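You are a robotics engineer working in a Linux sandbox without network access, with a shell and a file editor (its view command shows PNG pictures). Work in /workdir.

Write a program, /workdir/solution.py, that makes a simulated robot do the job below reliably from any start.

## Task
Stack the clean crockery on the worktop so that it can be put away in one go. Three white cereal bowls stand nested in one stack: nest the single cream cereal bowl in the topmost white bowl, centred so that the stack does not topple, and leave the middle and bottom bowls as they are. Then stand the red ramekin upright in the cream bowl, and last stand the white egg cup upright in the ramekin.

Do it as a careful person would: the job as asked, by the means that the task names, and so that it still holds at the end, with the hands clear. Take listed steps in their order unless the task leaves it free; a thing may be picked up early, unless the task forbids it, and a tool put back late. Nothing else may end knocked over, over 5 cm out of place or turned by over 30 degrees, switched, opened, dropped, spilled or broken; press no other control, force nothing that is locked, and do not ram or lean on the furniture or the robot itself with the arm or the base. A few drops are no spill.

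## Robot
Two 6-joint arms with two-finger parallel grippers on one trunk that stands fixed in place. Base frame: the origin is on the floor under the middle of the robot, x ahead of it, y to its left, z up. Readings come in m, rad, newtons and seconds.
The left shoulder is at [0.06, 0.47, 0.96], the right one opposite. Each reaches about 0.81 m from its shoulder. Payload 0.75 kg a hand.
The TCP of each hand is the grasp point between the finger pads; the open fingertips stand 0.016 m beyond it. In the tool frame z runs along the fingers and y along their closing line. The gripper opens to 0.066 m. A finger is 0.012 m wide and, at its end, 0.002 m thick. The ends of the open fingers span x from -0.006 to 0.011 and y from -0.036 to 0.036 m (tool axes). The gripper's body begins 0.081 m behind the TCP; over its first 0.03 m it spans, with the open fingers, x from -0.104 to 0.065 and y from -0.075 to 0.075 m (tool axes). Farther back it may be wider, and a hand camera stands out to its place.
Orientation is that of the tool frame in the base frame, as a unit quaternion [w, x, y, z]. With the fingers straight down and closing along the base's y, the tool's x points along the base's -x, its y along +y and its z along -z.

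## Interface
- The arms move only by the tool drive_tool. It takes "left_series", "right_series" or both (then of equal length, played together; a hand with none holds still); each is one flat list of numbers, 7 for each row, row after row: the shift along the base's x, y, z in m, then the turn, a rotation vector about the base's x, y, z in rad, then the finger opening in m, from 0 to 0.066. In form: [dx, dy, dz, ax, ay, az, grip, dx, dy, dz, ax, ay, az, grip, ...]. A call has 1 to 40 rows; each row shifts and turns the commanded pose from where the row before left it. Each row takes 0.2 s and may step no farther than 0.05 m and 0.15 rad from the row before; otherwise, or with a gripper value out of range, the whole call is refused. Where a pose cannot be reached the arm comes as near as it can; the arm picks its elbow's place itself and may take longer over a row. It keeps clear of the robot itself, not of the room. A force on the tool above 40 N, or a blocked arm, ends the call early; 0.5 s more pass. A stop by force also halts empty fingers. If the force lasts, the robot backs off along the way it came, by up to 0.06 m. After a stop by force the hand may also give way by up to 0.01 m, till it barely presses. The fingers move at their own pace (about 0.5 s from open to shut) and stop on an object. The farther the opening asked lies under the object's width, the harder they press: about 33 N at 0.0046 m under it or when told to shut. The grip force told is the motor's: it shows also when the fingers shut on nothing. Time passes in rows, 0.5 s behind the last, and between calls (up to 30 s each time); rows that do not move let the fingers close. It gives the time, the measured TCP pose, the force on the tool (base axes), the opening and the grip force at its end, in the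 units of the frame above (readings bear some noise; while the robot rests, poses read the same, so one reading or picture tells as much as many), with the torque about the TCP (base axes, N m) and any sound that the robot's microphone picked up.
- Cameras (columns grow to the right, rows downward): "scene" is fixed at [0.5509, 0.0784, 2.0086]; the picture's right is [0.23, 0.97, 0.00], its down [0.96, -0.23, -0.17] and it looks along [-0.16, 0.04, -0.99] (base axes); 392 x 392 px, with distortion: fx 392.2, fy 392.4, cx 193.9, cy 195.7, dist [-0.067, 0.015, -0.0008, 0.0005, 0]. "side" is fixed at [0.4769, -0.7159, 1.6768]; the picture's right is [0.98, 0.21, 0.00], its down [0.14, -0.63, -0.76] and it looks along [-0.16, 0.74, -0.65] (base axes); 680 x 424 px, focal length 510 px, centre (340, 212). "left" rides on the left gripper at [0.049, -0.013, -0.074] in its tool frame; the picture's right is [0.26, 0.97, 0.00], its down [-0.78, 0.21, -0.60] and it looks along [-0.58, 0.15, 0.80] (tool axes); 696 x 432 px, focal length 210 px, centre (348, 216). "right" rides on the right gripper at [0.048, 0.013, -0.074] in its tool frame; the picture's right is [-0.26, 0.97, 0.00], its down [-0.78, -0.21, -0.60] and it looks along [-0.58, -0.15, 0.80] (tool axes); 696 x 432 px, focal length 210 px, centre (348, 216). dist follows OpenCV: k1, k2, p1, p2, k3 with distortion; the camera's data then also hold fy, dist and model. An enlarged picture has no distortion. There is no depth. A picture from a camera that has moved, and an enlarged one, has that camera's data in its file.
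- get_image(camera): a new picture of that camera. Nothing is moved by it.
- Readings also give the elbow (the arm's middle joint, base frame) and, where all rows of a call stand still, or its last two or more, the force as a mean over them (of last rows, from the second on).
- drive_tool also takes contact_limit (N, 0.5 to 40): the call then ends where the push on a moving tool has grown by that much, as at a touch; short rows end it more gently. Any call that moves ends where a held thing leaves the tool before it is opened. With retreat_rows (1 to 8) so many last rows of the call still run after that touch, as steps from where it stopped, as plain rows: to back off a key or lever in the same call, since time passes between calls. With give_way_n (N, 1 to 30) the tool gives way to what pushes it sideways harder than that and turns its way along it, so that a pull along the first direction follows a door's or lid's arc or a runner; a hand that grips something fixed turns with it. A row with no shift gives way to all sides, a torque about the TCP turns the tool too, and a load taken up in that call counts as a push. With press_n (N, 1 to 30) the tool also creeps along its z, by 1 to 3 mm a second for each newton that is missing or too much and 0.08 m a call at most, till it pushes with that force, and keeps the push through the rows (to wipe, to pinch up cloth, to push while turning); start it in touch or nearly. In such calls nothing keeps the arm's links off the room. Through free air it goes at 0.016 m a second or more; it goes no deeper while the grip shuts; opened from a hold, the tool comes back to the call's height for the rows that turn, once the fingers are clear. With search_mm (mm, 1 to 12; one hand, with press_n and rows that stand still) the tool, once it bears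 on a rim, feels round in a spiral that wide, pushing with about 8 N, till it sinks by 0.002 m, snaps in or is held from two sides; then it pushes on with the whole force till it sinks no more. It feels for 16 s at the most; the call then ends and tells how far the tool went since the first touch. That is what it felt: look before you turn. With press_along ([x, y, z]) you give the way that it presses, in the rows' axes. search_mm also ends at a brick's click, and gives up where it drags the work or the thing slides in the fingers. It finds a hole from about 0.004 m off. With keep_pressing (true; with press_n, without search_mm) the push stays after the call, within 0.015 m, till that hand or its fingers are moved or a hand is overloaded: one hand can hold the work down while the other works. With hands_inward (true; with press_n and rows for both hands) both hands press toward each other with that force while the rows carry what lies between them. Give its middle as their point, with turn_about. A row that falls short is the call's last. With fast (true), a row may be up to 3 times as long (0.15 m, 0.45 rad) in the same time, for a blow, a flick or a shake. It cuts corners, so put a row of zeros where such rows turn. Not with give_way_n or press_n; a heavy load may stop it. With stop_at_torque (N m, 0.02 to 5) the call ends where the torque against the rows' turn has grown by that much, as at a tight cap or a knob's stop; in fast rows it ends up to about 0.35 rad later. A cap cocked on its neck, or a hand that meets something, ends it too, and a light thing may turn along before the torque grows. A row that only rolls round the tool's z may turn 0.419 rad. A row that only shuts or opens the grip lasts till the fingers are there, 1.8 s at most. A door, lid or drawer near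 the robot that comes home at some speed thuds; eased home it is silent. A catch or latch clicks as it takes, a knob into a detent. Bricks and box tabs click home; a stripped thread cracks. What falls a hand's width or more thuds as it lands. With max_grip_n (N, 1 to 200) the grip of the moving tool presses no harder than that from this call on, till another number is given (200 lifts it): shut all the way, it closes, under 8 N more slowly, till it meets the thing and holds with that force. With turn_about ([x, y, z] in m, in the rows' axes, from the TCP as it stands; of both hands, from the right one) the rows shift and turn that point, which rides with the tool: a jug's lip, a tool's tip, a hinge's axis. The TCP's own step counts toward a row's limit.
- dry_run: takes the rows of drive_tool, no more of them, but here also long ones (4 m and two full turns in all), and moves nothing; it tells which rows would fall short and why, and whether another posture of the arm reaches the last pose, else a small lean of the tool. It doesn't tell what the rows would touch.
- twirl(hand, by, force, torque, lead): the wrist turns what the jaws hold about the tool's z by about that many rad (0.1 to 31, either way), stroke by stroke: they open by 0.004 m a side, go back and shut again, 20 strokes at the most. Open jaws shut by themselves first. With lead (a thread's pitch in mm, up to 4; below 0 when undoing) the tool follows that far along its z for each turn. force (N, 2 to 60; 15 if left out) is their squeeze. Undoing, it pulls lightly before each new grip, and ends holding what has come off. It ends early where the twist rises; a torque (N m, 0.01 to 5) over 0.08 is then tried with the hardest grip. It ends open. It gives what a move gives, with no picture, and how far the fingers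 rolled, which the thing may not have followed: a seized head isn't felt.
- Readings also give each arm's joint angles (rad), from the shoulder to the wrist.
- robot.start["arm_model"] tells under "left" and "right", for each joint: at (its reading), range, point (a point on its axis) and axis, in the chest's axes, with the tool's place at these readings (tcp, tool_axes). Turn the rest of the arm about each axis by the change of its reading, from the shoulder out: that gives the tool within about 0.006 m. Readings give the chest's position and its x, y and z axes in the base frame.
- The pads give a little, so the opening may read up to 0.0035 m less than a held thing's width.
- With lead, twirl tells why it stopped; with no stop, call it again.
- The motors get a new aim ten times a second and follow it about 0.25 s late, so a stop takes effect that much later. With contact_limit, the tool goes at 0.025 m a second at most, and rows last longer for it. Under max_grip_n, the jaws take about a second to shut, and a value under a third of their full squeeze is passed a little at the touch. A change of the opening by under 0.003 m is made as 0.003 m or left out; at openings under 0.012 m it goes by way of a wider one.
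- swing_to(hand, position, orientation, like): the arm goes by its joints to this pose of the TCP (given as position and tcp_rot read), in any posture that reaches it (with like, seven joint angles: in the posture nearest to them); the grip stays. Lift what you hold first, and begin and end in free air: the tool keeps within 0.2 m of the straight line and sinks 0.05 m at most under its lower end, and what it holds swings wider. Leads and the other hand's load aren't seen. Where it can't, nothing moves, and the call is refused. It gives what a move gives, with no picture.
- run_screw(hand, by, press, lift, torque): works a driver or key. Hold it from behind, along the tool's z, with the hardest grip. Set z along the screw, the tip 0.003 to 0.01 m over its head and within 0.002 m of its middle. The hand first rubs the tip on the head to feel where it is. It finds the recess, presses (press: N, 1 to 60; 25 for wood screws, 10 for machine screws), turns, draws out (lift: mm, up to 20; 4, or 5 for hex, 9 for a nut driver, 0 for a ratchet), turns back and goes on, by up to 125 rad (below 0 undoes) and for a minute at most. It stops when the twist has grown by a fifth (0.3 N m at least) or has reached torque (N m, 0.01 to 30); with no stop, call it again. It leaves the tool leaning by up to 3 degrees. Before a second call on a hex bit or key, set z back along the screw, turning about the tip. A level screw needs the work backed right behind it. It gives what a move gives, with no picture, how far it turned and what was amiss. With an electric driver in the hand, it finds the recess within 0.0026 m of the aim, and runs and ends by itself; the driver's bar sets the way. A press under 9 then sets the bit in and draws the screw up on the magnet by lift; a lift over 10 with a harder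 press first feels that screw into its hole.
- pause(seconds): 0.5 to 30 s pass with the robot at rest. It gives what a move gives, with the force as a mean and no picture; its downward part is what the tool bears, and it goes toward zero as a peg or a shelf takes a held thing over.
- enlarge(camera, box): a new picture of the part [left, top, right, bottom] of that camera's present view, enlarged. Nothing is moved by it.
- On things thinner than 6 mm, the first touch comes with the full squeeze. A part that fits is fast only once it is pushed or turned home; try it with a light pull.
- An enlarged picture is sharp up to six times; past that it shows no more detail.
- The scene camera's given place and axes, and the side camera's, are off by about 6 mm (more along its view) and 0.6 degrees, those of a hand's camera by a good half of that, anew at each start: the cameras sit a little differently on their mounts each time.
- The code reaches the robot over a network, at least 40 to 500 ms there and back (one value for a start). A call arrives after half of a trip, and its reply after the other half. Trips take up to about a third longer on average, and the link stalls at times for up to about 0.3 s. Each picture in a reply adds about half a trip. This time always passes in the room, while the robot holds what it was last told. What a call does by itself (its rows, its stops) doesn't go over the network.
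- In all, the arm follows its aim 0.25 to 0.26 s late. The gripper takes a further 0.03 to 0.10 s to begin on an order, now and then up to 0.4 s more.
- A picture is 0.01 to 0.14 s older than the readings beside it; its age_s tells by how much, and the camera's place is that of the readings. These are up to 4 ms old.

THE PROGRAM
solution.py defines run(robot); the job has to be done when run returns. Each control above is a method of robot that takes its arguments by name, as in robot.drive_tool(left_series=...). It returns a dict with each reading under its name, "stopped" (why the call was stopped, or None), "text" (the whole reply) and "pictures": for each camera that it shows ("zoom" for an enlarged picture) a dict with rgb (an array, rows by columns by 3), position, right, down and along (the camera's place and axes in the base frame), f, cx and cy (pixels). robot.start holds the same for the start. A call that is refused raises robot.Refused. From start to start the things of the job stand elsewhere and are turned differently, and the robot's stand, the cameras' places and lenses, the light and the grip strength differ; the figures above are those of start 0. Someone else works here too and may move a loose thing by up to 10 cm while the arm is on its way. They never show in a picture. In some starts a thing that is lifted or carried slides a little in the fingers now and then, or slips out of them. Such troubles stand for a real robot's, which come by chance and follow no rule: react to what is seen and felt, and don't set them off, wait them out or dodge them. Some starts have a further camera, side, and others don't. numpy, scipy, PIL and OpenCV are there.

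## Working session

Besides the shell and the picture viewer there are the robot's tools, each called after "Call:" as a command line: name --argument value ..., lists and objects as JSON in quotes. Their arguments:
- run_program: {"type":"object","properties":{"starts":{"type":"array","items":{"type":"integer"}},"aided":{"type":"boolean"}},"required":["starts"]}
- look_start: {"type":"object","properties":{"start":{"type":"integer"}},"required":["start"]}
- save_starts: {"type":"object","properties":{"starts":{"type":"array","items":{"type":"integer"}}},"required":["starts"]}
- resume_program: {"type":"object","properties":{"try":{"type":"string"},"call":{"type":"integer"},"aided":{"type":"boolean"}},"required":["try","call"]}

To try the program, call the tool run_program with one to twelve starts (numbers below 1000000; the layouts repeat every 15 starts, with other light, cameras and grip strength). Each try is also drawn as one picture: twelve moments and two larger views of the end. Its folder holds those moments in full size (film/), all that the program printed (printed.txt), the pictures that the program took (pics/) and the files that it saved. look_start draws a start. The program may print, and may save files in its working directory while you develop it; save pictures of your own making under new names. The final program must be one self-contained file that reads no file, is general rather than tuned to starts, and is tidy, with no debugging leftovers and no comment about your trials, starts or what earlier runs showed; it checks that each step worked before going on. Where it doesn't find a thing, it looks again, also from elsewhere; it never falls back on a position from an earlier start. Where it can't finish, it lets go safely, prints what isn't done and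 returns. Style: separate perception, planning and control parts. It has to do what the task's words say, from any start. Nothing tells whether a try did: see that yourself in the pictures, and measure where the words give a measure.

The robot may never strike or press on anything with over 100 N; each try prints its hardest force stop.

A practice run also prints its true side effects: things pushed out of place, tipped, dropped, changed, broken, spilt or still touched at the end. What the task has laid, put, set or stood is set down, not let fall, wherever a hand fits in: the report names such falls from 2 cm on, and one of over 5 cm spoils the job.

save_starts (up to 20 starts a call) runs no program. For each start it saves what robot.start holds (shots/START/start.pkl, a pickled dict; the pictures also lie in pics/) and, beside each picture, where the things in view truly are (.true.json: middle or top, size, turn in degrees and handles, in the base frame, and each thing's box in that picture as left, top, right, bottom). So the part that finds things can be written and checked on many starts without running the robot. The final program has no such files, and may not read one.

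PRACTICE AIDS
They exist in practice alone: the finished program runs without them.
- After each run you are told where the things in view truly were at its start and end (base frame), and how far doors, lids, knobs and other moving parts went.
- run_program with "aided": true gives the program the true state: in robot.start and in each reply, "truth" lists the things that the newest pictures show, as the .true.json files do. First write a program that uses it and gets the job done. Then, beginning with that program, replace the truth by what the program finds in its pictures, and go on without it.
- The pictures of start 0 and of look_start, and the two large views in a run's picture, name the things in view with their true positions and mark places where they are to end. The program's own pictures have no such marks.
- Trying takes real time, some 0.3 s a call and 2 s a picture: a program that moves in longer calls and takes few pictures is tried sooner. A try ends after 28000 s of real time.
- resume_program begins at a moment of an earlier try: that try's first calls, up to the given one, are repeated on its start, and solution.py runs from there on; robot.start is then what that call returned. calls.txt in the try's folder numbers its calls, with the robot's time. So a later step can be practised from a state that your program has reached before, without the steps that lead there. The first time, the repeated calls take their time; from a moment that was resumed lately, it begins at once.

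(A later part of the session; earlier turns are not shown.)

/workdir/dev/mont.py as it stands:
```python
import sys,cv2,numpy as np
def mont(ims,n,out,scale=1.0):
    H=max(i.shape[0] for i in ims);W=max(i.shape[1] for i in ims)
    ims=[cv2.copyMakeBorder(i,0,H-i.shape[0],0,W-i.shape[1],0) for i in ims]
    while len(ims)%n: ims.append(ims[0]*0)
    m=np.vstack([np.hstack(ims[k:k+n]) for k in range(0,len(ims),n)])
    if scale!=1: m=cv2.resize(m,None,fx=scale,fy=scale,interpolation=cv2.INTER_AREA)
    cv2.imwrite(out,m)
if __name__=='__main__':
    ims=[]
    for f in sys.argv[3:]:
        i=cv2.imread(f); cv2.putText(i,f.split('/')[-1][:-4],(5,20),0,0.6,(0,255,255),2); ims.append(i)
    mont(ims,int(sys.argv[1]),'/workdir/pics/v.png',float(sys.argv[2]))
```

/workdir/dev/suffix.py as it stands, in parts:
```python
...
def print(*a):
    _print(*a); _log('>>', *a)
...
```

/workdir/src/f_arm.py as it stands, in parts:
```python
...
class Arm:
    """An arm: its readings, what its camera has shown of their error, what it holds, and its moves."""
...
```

```bash
cd /workdir; head -24 runs/006_start1/dev.txt | cut -c1-220; cd dev; python3 - <<'E'
from lib import *
L=pickle.load(open('../runs/006_start1/log.pkl','rb')); n,k,r=L[-1]; print(r['text'][:900]); rows=np.reshape(k['right_series'],(-1,7)); print(np.cumsum(rows[:12,:3],0).T*1e3)
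E
cd ..; ls runs/006_start1/film; grep -h "hold" runs/006_start[25680]/dev.txt | awk '{print}' | sed 's/centre.*tilt \([0-9.]*\) slid/\1/' | cut -c1-130 | awk -F'[][]' '{split($2,a," "); split($4,b," "); if (a[1]^2+a[2]^2+a[3]^2>1.5 || b[1]^2+b[2]^2+b[3]^2>2) print}'
```

```text
   #1 t3 l rows 7 want [-13.9  70.4  11.4] miss [-0.5 -0.3  0.4]  [ 286.   539.8 1169.8] gap 66.0 f 0 F [ 9.  2. 10.]  
   #2 t6 r rows 11 want [  12.2 -224.   -46.6] miss [-1.1 -0.6  2.1]  [ 285.4 -540.7 1171.5] gap 66.0 f 0 F [10. -1. 12.]  
>> t6 PICK cream bowl right cost 2.3 depth 18 skew 20
   #4 t14 r rows 25 want [  75.3  579.1 -114. ] miss [ -5.5   2.  -22. ]  [ 355.2   40.4 1035.5] gap 34.1 f 0 F [ -7. -12.  -4.]  
   #5 t16 r rows 8 want [ 5.5 -2.  22. ] miss [-0.2  0.2  3.5]  [ 360.5   38.6 1061. ] gap 34.1 f 0 F [-2. -3. -9.]  
P2 locate True cream 1.00/115 fits 3 centre [462.   22.3 943.9] moved [  6.5 -15.7   0. ] rise -0.7 twist [-1.5 -1.2  1.8] TRUE [456.  29. 944.] tilt 0
   #7 t19 r rows 7 want [ 18.9 -16.1 -50.9] miss [-1.   1.2  0.5]  [ 378.8   23.9 1010.3] gap 34.1 f 0 F [16. 25.  7.]  
   #8 t20 r rows 3 want [ 1.  -1.2 -0.5] miss [-0.7  0.7 -1.6]  [ 379.1   23.4 1008.2] gap 34.1 f 0 F [16. 25.  6.]  
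   #9 t21 r rows 3 want [ 0.7 -0.7  1.6] miss [ 0.4 -1.3  0.8]  [ 380.2   21.4 1010.6] gap 34.1 f 0 F [ -2.  -2. -10.]  
   #10 t22 r rows 3 want [-0.4  1.3 -0.8] miss [ 1.2 -0.5  0.6]  [ 381.    22.2 1010.4] gap 34.1 f 0 F [13. 21.  5.]  
P3 locate True cream 0.97/169 fits 1 centre [461.7  21.4 943.9] moved [-0.3 -0.9  0. ] rise -1.5 twist [-1.9 -1.4  1.9] TRUE [456.  29. 944.] tilt 0
   #12 t25 r rows 9 want [  7.1  -0.5 -33.2] miss [-0.7  1.4  2.8]  [387.7  23.2 979.6] gap 34.1 f 0 F [3. 5. 7.]  
   #13 t26 r rows 3 want [ 0.7 -1.4 -2.8] miss [ 0.3 -0.  -0.3]  [388.7  21.8 976.5] gap 34.1 f 0 F [2. 5. 5.]  
P4 locate True cream 0.96/181 fits 1 centre [461.6  21.9 943.9] moved [-0.1  0.4  0. ] rise -1.2 twist [-1.8 -1.4  1.9] TRUE [456.  29. 944.] tilt 0
   #15 t27 r rows 3 d [0. 0. 0.] [0. 0. 0.] g0 -> [390.1  21.1 976.2] gap 3.4 f 23 F [ 4.  7. 10.]  
P5 hold True cream 0.96/144 fits 1 centre [461.5  22.5 943.8] tilt 0.2 slid [-0.7  1.5  0.1] [ 0.2  0.1 -0.1] tip [49.8] TRUE [456.  29. 944.] tilt 0
   #17 t30 r rows 10 want [ 0.  0. 35.] miss [-1.9 -1.9 -4.9]  [ 388.6   19.3 1006. ] gap 3.1 f 23 F [-13. -22. -12.]  
P6 hold True cream 0.90/148 fits 2 centre [457.1  20.9 969. ] tilt 5.4 slid [-1.8  0.6 -1.4] [-4.1 -0.   1.6] tip [48.1] TRUE [452.  28. 968.] tilt 5
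   #19 t34 r rows 19 d [ -74.4 -175.2  144.4] [  2.6  -5.2 -10.4] g0 -> [ 385.6   11.7 1141.8] gap 0.0 f 18 F [-13. -20. -14.] stopped in row 10 (right hand): the held thing left the tool; the commanded pose is now the m
>> Traceback (most recent call last):
  File "solution.py", line 1286, in run
    _run(rec)
    ~~~~^^^^^
  File "solution.py", line 1198, in run
time: 33.5
left_position: [0.2843, 0.5399, 1.1695]
left_tcp_rot: [0.051, -0.15, 0.987, 0.008]
left_ft_force: [-3.2, 0.1, -4.4]
left_wrist_torque: [-0.04, -0.21, -0.03]
left_finger_gap: 0.066
left_finger_force: 0.1
left_joint angles: [-0.302, -0.41, 0.0, 1.607, 0.0, 1.841, 0.0]
left_elbow: [-0.0019, 0.4511, 1.259]
right_position: [0.3856, 0.0117, 1.1418]
right_tcp_rot: [0.29, -0.67, 0.681, 0.059]
right_ft_force: [-13.4, -20.2, -13.9]
right_wrist_torque: [-0.33, 0.1, -0.06]
right_finger_gap: 0.0
right_finger_force: 18.1
right_joint angles: [0.976, 0.464, 0.0, 0.749, 0.003, 1.328, -0.579]
right_elbow: [0.1651, -0.315, 1.2011]
right joints allow a turn about the tool's z of: [3.491, -2.443]
chest position: [-0.0002, -0.0001, 0.96]
chest axes: [[1.0, 0.0, 0.0], [0.0, 1.0, 0.0], [0.0, 0.0, 1.0]]
stopped in row 10 (right hand): the held thing left the tool; the commanded pose is now the measure
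[[ -1.3  -1.   -0.6  -0.4  -0.8  -1.7  -3.1  -4.6  -9.4 -16.6 -24.1 -32. ]
 [ -2.   -1.5  -0.9  -0.7  -1.3  -2.7  -4.8  -8.8 -21.6 -40.9 -60.3 -79.6]
 [ 20.7  29.   45.8  66.7  87.6 108.5 129.2 142.3 153.1 156.3 158.  158.5]]
00_0s.png
01_6s.png
02_6s.png
03_6s.png
04_14s.png
05_14s.png
06_20s.png
07_20s.png
08_26s.png
09_34s.png
10_34s.png
11_34s.png
P8 hold True cream 0.91/106 fits 1 0.6 [0.8 1.7 0.9] [-0.8 -0.3  0.1] tip [52.2] TRUE [432. 214. 944.] tilt 1
P9 hold True cream 0.95/100 fits 1 4.5 [ 0.4  0.4 -0.1] [-2.6 -0.   0. ] tip [52.2] TRUE [428. 215. 969.] tilt 5
P5 hold True cream 0.97/128 fits 1 0.2 [ 0.2  2.7 -1. ] [-0.4 -0.1 -0.2] tip [53.1] TRUE [469.  65. 944.] tilt 0
P6 hold True cream 0.98/124 fits 2 5.4 [-0.2  0.7 -1.3] [-3.7  0.3 -2.3] tip [52.4] TRUE [466.  62. 973.] tilt 5
P7 hold True cream 0.91/116 fits 1 1.0 [ 0.6 -0.3  1.4] [-0.7 -0.  -0.4] tip [53.1] TRUE [ 432. -183. 1109.] tilt 1
P21 hold True ramek 0.91/236 fits 1 0.4 [ 1.4 -2.3 -0.2] [-0.2  0.2 -0. ] tip [26.1] TRUE [ 476. -341.  933.] tilt 0
P23 hold True ramek 0.88/229 fits 3 0.5 [ 0.9 -0.1 10.8] [0.6 0.7 0.9] tip [36.8] TRUE [ 444. -191. 1106.] tilt 0
P37 hold True egg c 0.92/94 fits 1 2.7 [ 0.2  1.7 -1. ] [ 0.3 -2.9  0.2] tip [43.1] TRUE [ 623. -259.  941.] tilt 1
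P42 hold True egg c 0.87/27 fits 1 0.6 [ 1.3 -0.5 -0.7] [0.1 0.5 0.1] tip [40.5] TRUE [ 443. -189. 1053.] tilt 4
P5 hold True cream 0.93/101 fits 1 0.6 [-1.8  2.2  0.4] [ 0.3  0.3 -0.1] tip [50.8] TRUE [472. 167. 944.] tilt 1
P6 hold True cream 0.97/96 fits 1 3.8 [-1.   0.5 -0.3] [-3.1  0.1 -0. ] tip [50.7] TRUE [472. 170. 967.] tilt 4
P7 hold True cream 0.95/88 fits 1 4.3 [-0.1  0.   2.4] [ 0.7 -0.1  0. ] tip [53.] TRUE [ 413.  -18. 1118.] tilt 3
P20 hold True ramek 0.85/196 fits 1 0.2 [ 1.4 -0.6 -1.1] [-0.1  0.1  0.1] tip [28.9] TRUE [ 347. -269.  933.] tilt 0
P5 hold True cream 0.98/132 fits 1 0.9 [ 0.4  2.6 -0.6] [-1.1 -0.2 -0.1] tip [50.8] TRUE [497.  -9. 944.] tilt 1
P6 hold True cream 0.98/126 fits 1 4.6 [ 0.3  0.4 -0.6] [-3.1 -0.2 -0.5] tip [50.3] TRUE [495. -10. 973.] tilt 4
P6 hold True cream 0.93/107 fits 1 0.5 [0.8 2.9 0.7] [-0.4 -0.1  0. ] tip [50.7] TRUE [522. 264. 944.] tilt 1
P7 hold True cream 0.97/101 fits 1 3.8 [0.3 0.4 0.1] [-2.5 -0.   0. ] tip [50.9] TRUE [518. 266. 968.] tilt 4
P24 hold True ramek 0.85/183 fits 1 1.9 [ 2.  -0.3 -1.5] [-1.8 -0.2  1. ] tip [35.9] TRUE [ 320. -199.  934.] tilt 2
P38 hold True egg c 0.83/189 fits 1 0.6 [0.2 1.2 0.2] [ 0.3  0.1 -0.3] tip [45.4] TRUE [442. -67. 941.] tilt 1
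```

View /workdir/runs/006_start1/film.png

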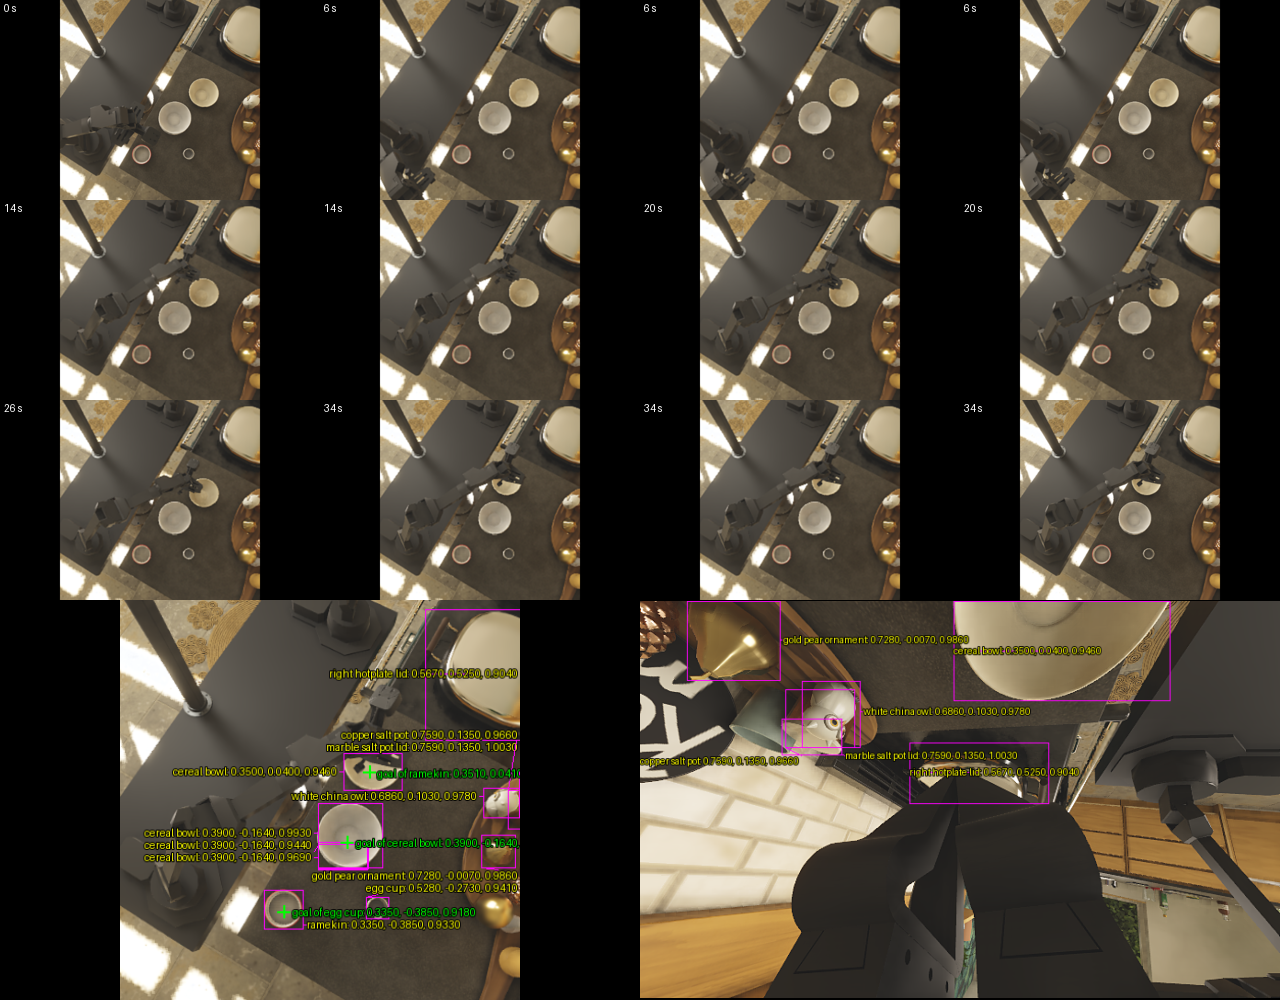

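```bash
cd /workdir/dev; cat > t10.py <<'E'
from lib import *
np.set_printoptions(precision=2,floatmode='fixed',sign=' ')
for d in sys.argv[1:]:
    C,M=pickle.load(open(d+'/cases.pkl','rb'))
    for h in ('left','right'):
        o=[]
        for j in range(6):
            rev=[];same=[];still=[]
            for side,held,a,b,r,s0,s1,c,want,miss in M:
                if side!=h or np.linalg.norm(want)>0.045: continue
                e=np.degrees(b-r)[j]*s1[j]
                if s0[j]*s1[j]<0: rev.append(e)
                elif abs(b-a)[j]>Arm.NEGLIGIBLE[j]: same.append(e)
            o.append(f'{np.median(rev) if rev else 0:+.2f}({np.std(rev) if rev else 0:.2f},{len(rev):2d}) {np.median(same) if same else 0:+.2f}({np.std(same) if same else 0:.2f})')
        if sum(m[0]==h for m in M)>5: print(d[-7:],h[0],' | '.join(o))
E
python3 t10.py ../runs/006_start[02568]; grep -A60 "PICK ramekin" ../runs/006_start6/dev.txt | grep rows | cut -c1-100 | head -50
```

```text
_start0 l +0.12(0.09,11) +0.04(0.17) | -0.28(0.20,31) +0.01(0.43) | -0.41(0.23,27) +0.06(0.23) | +0.00(0.00, 0) -0.27(0.00) | -0.64(0.32,16) +0.16(0.26) | +0.00(0.00, 0) +0.22(0.21)
_start2 r +0.11(0.13,28) -0.01(0.13) | -0.14(0.23,48) +0.01(0.16) | -0.23(0.26,53) -0.18(0.37) | -0.12(0.31,26) +0.03(0.22) | -0.48(0.28,47) -0.03(0.25) | -0.12(0.31,21) -0.04(0.24)
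_start5 l +0.10(0.12, 9) -0.05(0.09) | +0.16(0.25,11) +0.11(0.21) | -0.44(0.38,15) -0.01(0.30) | +0.04(0.20, 5) +0.00(0.00) | -0.38(0.28, 8) +0.20(0.06) | -0.33(0.18, 3) -0.15(0.20)
_start5 r +0.12(0.11,21) -0.02(0.10) | +0.03(0.43,26) +0.03(0.24) | -0.23(0.40,31) -0.22(0.46) | -0.25(0.21,15) +0.05(0.24) | -0.28(0.38,26) +0.08(0.39) | -0.31(0.33,14) -0.01(0.23)
_start6 r +0.08(0.09,18) -0.00(0.10) | -0.01(0.26,35) +0.03(0.21) | -0.35(0.28,52) +0.02(0.30) | -0.26(0.26,15) -0.06(0.22) | -0.49(0.27,32) +0.02(0.31) | -0.14(0.24,13) -0.02(0.22)
_start8 l +0.09(0.05, 9) -0.03(0.07) | +0.00(0.17,18) -0.05(0.34) | -0.39(0.26,30) +0.01(0.26) | -0.25(0.27,11) -0.20(0.10) | -0.54(0.24,14) +0.11(0.19) | -0.26(0.27, 3) +0.02(0.13)
_start8 r +0.07(0.14,20) -0.03(0.09) | -0.34(0.39,36) +0.12(0.27) | -0.35(0.31,36) +0.02(0.44) | +0.03(0.28,13) +0.00(0.54) | -0.52(0.31,24) +0.04(0.36) | -0.03(0.41,16) -0.41(0.41)
   #35 t60 r rows 28 want [ -22.5 -180.4  -91. ] miss [ 0.2 -2.8  3.4]  [ 347.  -439.6 1042.4] gap 3
   #37 t62 r rows 7 want [ 10.2  -0.7 -50.8] miss [-1.1 -0.6 -4.4]  [ 356.5 -440.8  987.4] gap 34.1 
   #38 t63 r rows 3 want [1.1 0.6 4.4] miss [-0.   0.2  3.1]  [ 357.6 -440.   994.9] gap 34.1 f 0 F 
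   #39 t64 r rows 3 want [ 0.  -0.2 -3.1] miss [ 0.6 -0.9 -3.9]  [ 358.2 -441.1  987.9] gap 34.1 f 0
   #40 t66 r rows 3 want [-0.6  0.9  3.9] miss [ 0.1 -0.7  3.7]  [ 357.7 -440.9  995.5] gap 34.1 f 0
   #41 t67 r rows 3 want [-0.1  0.7 -3.7] miss [-0.7  1.5 -3.1]  [ 356.9 -438.7  988.7] gap 34.1 f 0
   #42 t68 r rows 3 want [ 0.7 -1.5  3.1] miss [-0.3  0.4  0.1]  [ 357.3 -439.8  991.9] gap 34.1 f 0
   #44 t71 r rows 10 want [  2.    1.1 -36.5] miss [-1.1 -1.6 -0.9]  [ 358.5 -440.2  954.7] gap 34.1
   #45 t72 r rows 3 want [1.1 1.6 0.9] miss [ 0.1 -0.1  1.3]  [ 359.7 -438.7  956.9] gap 34.1 f 0 F 
   #47 t73 r rows 3 want [-0.1 -0.1 -2.2] miss [-0.  -0.2 -1.4]  [ 359.8 -438.6  953.5] gap 34.1 f 0
   #49 t75 r rows 3 d [0. 0. 0.] [0. 0. 0.] g0 -> [ 359.7 -438.3  953.3] gap 4.1 f 27 F [ 0. -1.  6.
   #51 t78 r rows 10 want [ 0.  0. 35.] miss [1.  0.3 1.5]  [ 360.8 -437.9  989.8] gap 4.1 f 26 F [ 
   #53 t82 r rows 20 want [ 62.9 187.1 148. ] miss [ 1.8  1.1 -5.1]  [ 425.5 -249.3 1132.6] gap 4.1 
   #55 t85 r rows 9 want [  0.   -2.9 -33.8] miss [-1.5  2.  -1.8]  [ 424.  -249.8 1097.1] gap 4.1 f
   #56 t86 r rows 3 want [ 1.5 -2.   1.8] miss [1.4 0.9 3.5]  [ 426.9 -250.9 1102.4] gap 4.1 f 27 F 
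   #57 t88 r rows 3 want [-1.4 -0.9 -3.5] miss [ 0.2 -3.3  1.4]  [ 425.7 -255.1 1100.3] gap 4.1 f 28
   #58 t89 r rows 3 want [-0.2  3.3 -1.4] miss [-1.6  0.3 -5.1]  [ 423.9 -251.5 1093.8] gap 4.1 f 27
   #59 t90 r rows 3 want [ 1.6 -0.3  5.1] miss [-0.2 -0.5  0.4]  [ 425.3 -252.3 1099.3] gap 4.1 f 27
   #61 t92 r rows 9 want [ -0.1   0.5 -30.9] miss [ 0.3  0.7 -1.8]  [ 425.7 -250.8 1067. ] gap 4.1 f
   #62 t94 r rows 3 want [-0.3 -0.7  1.8] miss [-1.   1.   1.7]  [ 424.4 -250.5 1070.5] gap 4.1 f 27
   #63 t95 r rows 3 want [ 1.  -1.  -1.7] miss [-0.1 -0.6  1.7]  [ 425.3 -252.1 1070.5] gap 4.1 f 27
   #64 t96 r rows 3 want [ 0.1  0.6 -1.7] miss [ 0.1 -0.2 -1. ]  [ 425.5 -251.7 1067.8] gap 4.1 f 26
   #66 t98 r rows 6 want [  0.1   0.1 -12.5] miss [ 0.9  0.4 -1.7]  [ 426.4 -250.8 1053.9] gap 4.1 f
   #67 t99 r rows 3 want [-0.9 -0.4  1.7] miss [ 0.8  0.3 -1.6]  [ 426.3 -250.9 1054. ] gap 4.1 f 26
   #68 t100 r rows 3 want [-0.8 -0.3  1.6] miss [ 0.4 -0.8  0.9]  [ 425.9 -252.  1056.5] gap 4.1 f 2
   #69 t102 r rows 3 want [-0.4  0.8 -0.9] miss [1.2 0.1 2. ]  [ 426.7 -251.1 1057.6] gap 4.1 f 27 F
   #70 t103 r rows 3 want [-1.2 -0.1 -2. ] miss [-2.1 -0.2  0.7]  [ 423.4 -251.4 1056.3] gap 4.1 f 2
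   #71 t104 r rows 3 want [ 2.1  0.2 -0.7] miss [-0.6  0.2 -2.7]  [ 424.9 -251.  1052.9] gap 4.1 f 2
   #72 t105 r rows 3 want [ 0.6 -0.2  2.7] miss [2.5 1.4 2.9]  [ 428.  -249.8 1058.5] gap 4.1 f 27 F
   #74 t107 r rows 3 want [-2.4 -1.7 -3.2] miss [-2.1 -0.7 -2.6]  [ 423.8 -252.2 1053. ] gap 4.1 f 2
   #75 t108 r rows 3 want [2.1 0.7 2.6] miss [0.8 0.5 1.9]  [ 426.7 -251.  1057.5] gap 4.1 f 28 F [-
   #76 t109 r rows 3 want [-0.8 -0.5 -1.9] miss [-0.6 -0.2 -2. ]  [ 425.3 -251.7 1053.6] gap 4.1 f 2
   #77 t110 r rows 3 want [0.6 0.2 2. ] miss [1.1 0.6 2.1]  [ 427.  -250.9 1057.7] gap 4.1 f 27 F [ 
   #78 t111 r rows 3 want [-1.1 -0.6 -2.1] miss [-1.9 -1.2 -2.3]  [ 424.  -252.7 1053.3] gap 4.1 f 2
   #79 t112 r rows 3 want [1.9 1.2 2.3] miss [-0.7 -0.5  1.9]  [ 425.2 -252.  1057.5] gap 4.1 f 27 F
   #80 t114 r rows 3 want [ 0.7  0.5 -1.9] miss [ 0.6  0.3 -3.4]  [ 426.5 -251.2 1052.2] gap 4.1 f 2
   #82 t115 r rows 3 want [-1.  -0.3  2.7] miss [-0.3  0.1 -2.7]  [ 425.6 -251.2 1052.4] gap 4.1 f 2
   #83 t116 r rows 3 want [ 0.3 -0.1  2.7] miss [1.6 0.9 5.1]  [ 427.5 -250.4 1060.2] gap 4.1 f 27 F
   #84 t118 r rows 3 want [-1.6 -0.9 -5.1] miss [-1.6 -1.4 -1.4]  [ 424.3 -252.7 1053.7] gap 4.1 f 2
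   #85 t119 r rows 3 want [1.6 1.4 1.4] miss [1.2 1.  2. ]  [ 427.1 -250.3 1057.1] gap 4.1 f 27 F [-
   #86 t120 r rows 3 want [-1.2 -1.  -2. ] miss [-0.9 -0.6 -1.4]  [ 425.  -251.9 1053.7] gap 4.1 f 2
   #87 t121 r rows 3 want [0.9 0.6 1.4] miss [ 0.4 -0.9  0.7]  [ 426.3 -252.2 1055.8] gap 4.1 f 27 F
```

```bash
cd /workdir && ls && wc -l src/*.py dev/*.py && cat mk.sh && cat src/a_head.py src/b_models.py
```

```text
dev
mk.sh
pics
runs
shots
solution.py
src
start0
tools_list.py
   77 src/a_head.py
  203 src/b_models.py
  353 src/c_vision.py
   99 src/d_survey.py
  198 src/e_plan.py
  122 src/f_arm.py
  146 src/g_job.py
   43 dev/base.py
   24 dev/fitprof.py
   11 dev/grid.py
   24 dev/lib.py
   13 dev/mont.py
   48 dev/prof.py
   92 dev/suffix.py
   23 dev/t1.py
   15 dev/t10.py
    8 dev/t2.py
   61 dev/t3.py
   54 dev/t4.py
   17 dev/t5.py
   13 dev/t6.py
   19 dev/t7.py
    7 dev/t8.py
   12 dev/t9.py
 1682 total
#!/bin/sh
cd /workdir
if [ "$1" = final ]; then cat src/*.py > solution.py; else cat src/*.py dev/suffix.py $1 > solution.py; fi
python3 -c "import solution"
"""Stack the crockery: cream bowl into the white stack, ramekin into it, egg cup into the ramekin.

Models      shapes of the crockery and of the hand, kinematics of the arms
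Perception  outlines of those shapes are fitted to the edges in the pictures
Planning    choice of arm, grasp and way, by reach and clearance
Control     moves, guided by the hand's camera, and the check after each step
"""
import itertools
from dataclasses import dataclass, field, replace

import cv2
import numpy as np
from scipy import ndimage
from scipy.interpolate import PchipInterpolator
from scipy.spatial.transform import Rotation

UP = np.array([0.0, 0.0, 1.0])
WORKTOP = 0.91
OPEN = 0.066


def turn(vector):
    """Rotation matrix of a rotation vector."""
    return Rotation.from_rotvec(vector).as_matrix()


def turn_vector(matrix):
    return Rotation.from_matrix(matrix).as_rotvec()


def unit(vector):
    return vector / np.maximum(np.linalg.norm(vector, axis=-1, keepdims=True), 1e-12)


def angle_between(a, b):
    return float(np.arccos(np.clip(a @ b, -1.0, 1.0)))


def turn_onto(a, b):
    """The smallest rotation that takes direction a to direction b."""
    return turn(unit(np.cross(a, b)) * angle_between(a, b))


@dataclass(frozen=True)
class Pose:
    p: np.ndarray
    R: np.ndarray = field(default_factory=lambda: np.eye(3))

    def __matmul__(self, other):
        return Pose(self.p + self.R @ other.p, self.R @ other.R)

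    def inverse(self):
        return Pose(-self.R.T @ self.p, self.R.T)

    def outward(self, points):
        """Points of this frame, in the outer frame."""
        return points @ self.R.T + self.p

    def inward(self, points):
        """Points of the outer frame, in this frame."""
        return (points - self.p) @ self.R

    def shifted(self, shift):
        return Pose(self.p + shift, self.R)

    def towards(self, other, share):
        return Pose(self.p + share * (other.p - self.p), turn(share * turn_vector(other.R @ self.R.T)) @ self.R)

    @property
    def axis(self):
        return self.R[:, 2]

    @property
    def tilt(self):
        return angle_between(self.axis, UP)


# ---------------------------------------------------------------- models

class Shape:
    """A body of revolution. Its section (radius, height in mm) runs from the middle of the foot
    up the outside, over the rim and down the inside. The origin is the middle of the foot.
    red_to is the place in the section where a red outside meets the white inside."""
    CELL = 0.0005
    MARGIN = 0.02

    def __init__(self, section, red_to=None):
        corners = np.array(section, float) / 1000
        along = np.r_[0, np.cumsum(np.linalg.norm(np.diff(corners, axis=0), axis=1))]
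        steps = np.arange(0, along[-1], 0.0003)
        self.line = ndimage.gaussian_filter1d(PchipInterpolator(along, corners)(steps), 1.5, axis=0, mode="nearest")
        tangent = unit(np.gradient(self.line, axis=0))
        self.normal = np.c_[tangent[:, 1], -tangent[:, 0]]
        self.radius, self.height = self.line.max(0)
        self.red_to = None if red_to is None else np.array(red_to) / 1000
        size = np.ceil((self.line.max(0) + [self.MARGIN, 2 * self.MARGIN]) / self.CELL).astype(int)
        solid = np.zeros((size[1], size[0]), np.uint8)
        outline = np.r_[[[0, self.line[0, 1]]], self.line, [[0, self.line[-1, 1]]]] + [0, self.MARGIN]
        cv2.fillPoly(solid, [np.round(outline / self.CELL * 16).astype(np.int32)], 1, shift=4)
        inside, outside = ndimage.distance_transform_edt(solid), ndimage.distance_transform_edt(1 - solid)
        self.field = np.where(solid > 0, 1 - inside, outside) * self.CELL

    def distance(self, points):
        """Signed distance from the surface, for points in the shape's frame."""
        r = np.hypot(points[..., 0], points[..., 1]) / self.CELL
        z = (points[..., 2] + self.MARGIN) / self.CELL
        ri, zi = np.minimum(r, self.field.shape[1] - 1), np.clip(z, 0, self.field.shape[0] - 1)
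        return self.field[(zi + 0.5).astype(int), (ri + 0.5).astype(int)] + np.hypot(r - ri, z - zi) * self.CELL

    def contour(self, eye, spacing):
        """Points where lines of sight from the eye graze the surface, and the normals there."""
        reach, bearing = max(np.hypot(eye[0], eye[1]), 1e-6), np.arctan2(eye[1], eye[0])
        (r, z), (nr, nz) = self.line.T, self.normal.T
        level = nr * r + nz * (z - eye[2])
        angles = np.arange(0.25, np.pi * self.radius / spacing * 2) * spacing / self.radius / 2
        facing = level[:, None] - (nr * reach)[:, None] * np.cos(angles)
        row, column = np.nonzero(facing[:-1] * facing[1:] < 0)
        share = facing[row, column] / (facing[row, column] - facing[row + 1, column])
        steep = np.nonzero(np.abs(level) < np.abs(nr) * reach)[0]
        index = np.r_[row + share, steep]
        angle = np.r_[angles[column], np.arccos(level[steep] / (nr[steep] * reach))]
        index, angle = np.r_[index, index], bearing + np.r_[angle, -angle]
        r, z, nr, nz = (np.interp(index, np.arange(len(v)), v) for v in (r, z, nr, nz))
        points = np.c_[r * np.cos(angle), r * np.sin(angle), z]
        normals = np.c_[nr * np.cos(angle), nr * np.sin(angle), nz]
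        cells = np.round(np.c_[points / spacing, normals * 0.9]).astype(int)
        keep = np.unique(cells, axis=0, return_index=True)[1]
        return points[keep], normals[keep]

    def skin(self, spacing=0.012):
        """Points all over the surface."""
        rows = self.line[:: int(spacing / 0.0003 / 2)]
        return np.concatenate([circle(r, z, max(3, int(2 * np.pi * r / spacing))) for r, z in rows])


def circle(radius, height, count):
    angle = np.arange(count) * 2 * np.pi / count
    return np.c_[radius * np.cos(angle), radius * np.sin(angle), np.full(count, height)]


def nested(section, count, pitch):
    """The section of so many bowls in a stack, as one body."""
    rim = int(np.argmax([z for _, z in section]))
    outside, inside = section[:rim], section[rim:]
    seam = section[rim][1] - 13
    whole = []
    for level in range(count):
        part = [c for c in outside if level == 0 or c[1] >= seam - pitch]
        part += [c for c in inside if level == count - 1 or c[1] >= seam]
        whole += [(r, z + level * pitch) for r, z in part]
    return whole


NEST_PITCH = 0.0245
BOWL_SECTION = [(0, 0), (30, 0), (32, 1), (33.5, 5), (42.8, 11), (50.8, 17.6), (58.2, 25.6), (64.7, 35.2), (69.4, 45),
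                (72.5, 55), (74.5, 65), (74, 67.4), (72.9, 68), (71.9, 67.2), (71.6, 64.8), (69.4, 55.8), (66.2, 46.4),
                (61.8, 37), (55.8, 27.7), (48.8, 20), (41.5, 14.2), (32, 9.3), (29, 8), (0, 8)]
RAMEKIN_SECTION = [(0, 0), (39.3, 0), (42.4, 1.5), (42.9, 8), (43.2, 22), (43.5, 36), (44.3, 39), (44.7, 43), (43.6, 45.3),
                   (42, 46), (40.4, 45.3), (39.6, 43), (39.3, 36), (38, 10), (36, 7.5), (0, 7.5)]
EGG_CUP_SECTION = [(0, 0), (20, 0), (21.1, 1.5), (20.2, 3.5), (14.3, 8.3), (10.5, 14.4), (10.2, 18.8), (12.3, 24.8),
                   (17.7, 30.3), (21.9, 36), (23.4, 45), (24.6, 59), (24.3, 61.5), (22.9, 62), (21.7, 61.2), (21.3, 59),
                   (20.5, 45), (18.1, 37), (12, 31), (0, 28)]
STACK, BOWL, RAMEKIN, EGG_CUP = "white bowls", "cream bowl", "ramekin", "egg cup"
SHAPES = {
    STACK: Shape(nested(BOWL_SECTION, 3, NEST_PITCH * 1000)),
    BOWL: Shape(BOWL_SECTION),
    RAMEKIN: Shape(RAMEKIN_SECTION, red_to=(42.2, 46)),
    EGG_CUP: Shape(EGG_CUP_SECTION),
}

# One finger in mm: tool x, outward from the gap, tool z. Its edges, and the convex pieces that it is made of.
FINGER_BACK = [(8.9, -0.1, 15.5), (18.7, 6.0, -37.2), (20.7, 5.8, -40.6), (26.5, 6.7, -46.4), (27.9, 7.2, -50.2),
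               (27.3, 7.9, -53.2)]
FINGER_EDGES = [
    [(-24.6, 6.3, -51.3), (-0.8, -0.3, 14.9)] + FINGER_BACK,
    [(8.7, 2.3, 15.5), (19.4, 24.1, -36.7)],
    [(17.5, 7.0, -51.0), (10.7, 6.2, -43.8), (2.7, 1.7, -2.1), (-16.8, 7.0, -56.4), (18.1, 6.0, -56.6)],
]
FINGER_BLADE = [(-0.8, 0, 15.5), (8.9, 0, 15.5), (-0.8, 2.3, 15.5), (8.9, 2.3, 15.5),
                (-19.5, 5, -37), (19, 6, -37), (-19.5, 24, -37), (19.4, 24, -37)]
FINGER_ROOT = [(x, y, z) for y in (6, 26.5) for x, z in ((19, -37), (26.5, -45.5), (28.5, -51), (26, -57), (-25, -54), (-19.5, -37))]
FINGER_BASE = list(itertools.product((-19, 19.5), (7, 26.5), (-55, -81)))


def on_fingers(points_mm, gap):
    """Points of one finger, placed on both fingers, in the tool's frame."""
    points = np.array(points_mm, float) / 1000 + [0, gap / 2, 0]
    return [points, points * [1, -1, 1]]


def box_skin(low, high, spacing):
    """Points on the faces of a box given in mm."""
    axes = [np.linspace(a, b, int(abs(b - a) / spacing) + 2) for a, b in zip(low, high)]
    grid = np.stack(np.meshgrid(*axes), -1).reshape(-1, 3)
    return grid[np.any((grid == low) | (grid == high), axis=1)]


def finger_skin():
    """Points on one finger, in mm."""
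    tip, root = np.array(FINGER_BLADE[:4], float), np.array(FINGER_BLADE[4:], float)
    weights = np.array([[(1 - a) * (1 - b), a * (1 - b), (1 - a) * b, a * b] for a in np.linspace(0, 1, 5) for b in (0, 1)])
    blade = [weights @ (tip + share * (root - tip)) for share in np.linspace(0, 1, 16)]
    return np.concatenate(blade + [box_skin((-25, 6, -81), (28.5, 26.5, -45), 12)])


FINGER_SKIN = finger_skin()
FINGER_TIP = np.array([0.004, 0.0, 0.0155])
BODY_SKIN = np.concatenate([box_skin((-104, -75, -125), (65, 75, -81), 20), box_skin((40, -24, -81), (66, 24, -68), 12),
                            box_skin((-50, -55, -250), (50, 55, -140), 30)]) / 1000


def hand_skin(gap):
    return np.concatenate(on_fingers(FINGER_SKIN, gap) + [BODY_SKIN])


def spins(axis, angles):
    """Rotation matrices about a coordinate axis."""
    skew = np.cross(np.eye(3), np.eye(3)[axis])
    return np.eye(3) + np.multiply.outer(np.sin(angles), skew) + np.multiply.outer(1 - np.cos(angles), skew @ skew)


class Kinematics:
    """An arm with its elbow up. Its angles: bearing, upper arm from the vertical, elbow, and three of the wrist."""
    UPPER_ARM, FOREARM, HAND = 0.306, 0.300, 0.200
    REACH, EASY_REACH, FOLD = 0.588, 0.54, 0.2
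    LOW = np.array([-2.0, -1.2, 0.0, -2.6, 0.25, -2.9])
    HIGH = np.array([2.0, 1.35, 2.7, 2.6, 2.12, 2.9])

    def __init__(self, side):
        self.outward = 1 if side == "left" else -1
        self.shoulder = np.array([0.06, 0.47 * self.outward, 0.96])

    def wrist(self, p, R):
        return p - self.HAND * R[..., 2] - self.shoulder

    def angles(self, p, R):
        wrist = self.wrist(p, R)
        span = np.clip(np.linalg.norm(wrist, axis=-1), 0.05, self.UPPER_ARM + self.FOREARM)
        bearing = np.arctan2(wrist[..., 1], wrist[..., 0])
        slope = np.arctan2(np.hypot(wrist[..., 0], wrist[..., 1]), wrist[..., 2])
        upper, fore = (slope + sign * np.arccos(np.minimum((a * a + span * span - b * b) / (2 * a * span), 1))
                       for sign, a, b in ((-1, self.UPPER_ARM, self.FOREARM), (1, self.FOREARM, self.UPPER_ARM)))
        rest = np.swapaxes(spins(2, bearing) @ spins(1, fore), -1, -2) @ R
        return np.stack([bearing, upper, fore - upper, np.arctan2(rest[..., 1, 2], rest[..., 0, 2]),
                         np.arccos(np.clip(rest[..., 2, 2], -1, 1)), np.arctan2(rest[..., 2, 1], -rest[..., 2, 0])], -1)

    def angles_at(self, pose):
        return self.angles(pose.p, pose.R)

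    def pose(self, angles):
        bearing, upper, elbow, twist, bend, roll = angles
        fore = upper + elbow
        R = spins(2, bearing) @ spins(1, fore) @ spins(2, twist) @ spins(1, bend) @ spins(2, roll)
        wrist = spins(2, bearing) @ (self.UPPER_ARM * spins(1, upper) + self.FOREARM * spins(1, fore)) @ UP
        return Pose(self.shoulder + wrist + self.HAND * R[:, 2], R)

    def strain(self, p, R):
        """0 for an easy pose, rising toward the arm's limits, infinite beyond them."""
        span, angles = np.linalg.norm(self.wrist(p, R), axis=-1), self.angles(p, R)
        room = np.minimum(angles - self.LOW, self.HIGH - angles).min(-1)
        strain = (2 * (np.maximum(span - self.EASY_REACH, 0) / (self.REACH - self.EASY_REACH)) ** 2
                  + 2 * np.maximum(1 - room / 0.25, 0) ** 2 + 0.3 * angles[..., 3] ** 2 + 0.03 * angles[..., 5] ** 2)
        return np.where((span <= self.REACH + 1e-6) & (span > self.FOLD) & (room > 0), strain, np.inf)

    def lean_needed(self, p, R):
        """The turn about the TCP that brings the wrist within reach."""
        ray = p - self.shoulder
        length = np.linalg.norm(ray, axis=-1)
        widest = np.arccos(np.clip((length ** 2 + self.HAND ** 2 - self.REACH ** 2) / (2 * length * self.HAND), -1, 1))
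        present = np.arccos(np.clip(np.sum(unit(ray) * R[..., 2], axis=-1), -1, 1))
        return unit(np.cross(R[..., 2], ray)) * np.maximum(present - widest, 0)[..., None]

    def within_reach(self, pose):
        return Pose(pose.p, turn(self.lean_needed(pose.p, pose.R)) @ pose.R)

    def rest_pose(self, bearing):
        """Folded, fingers down, swung outward by that angle."""
        return self.pose([self.outward * bearing, -0.2, 1.4, 0.0, 1.85, 0.0])
```

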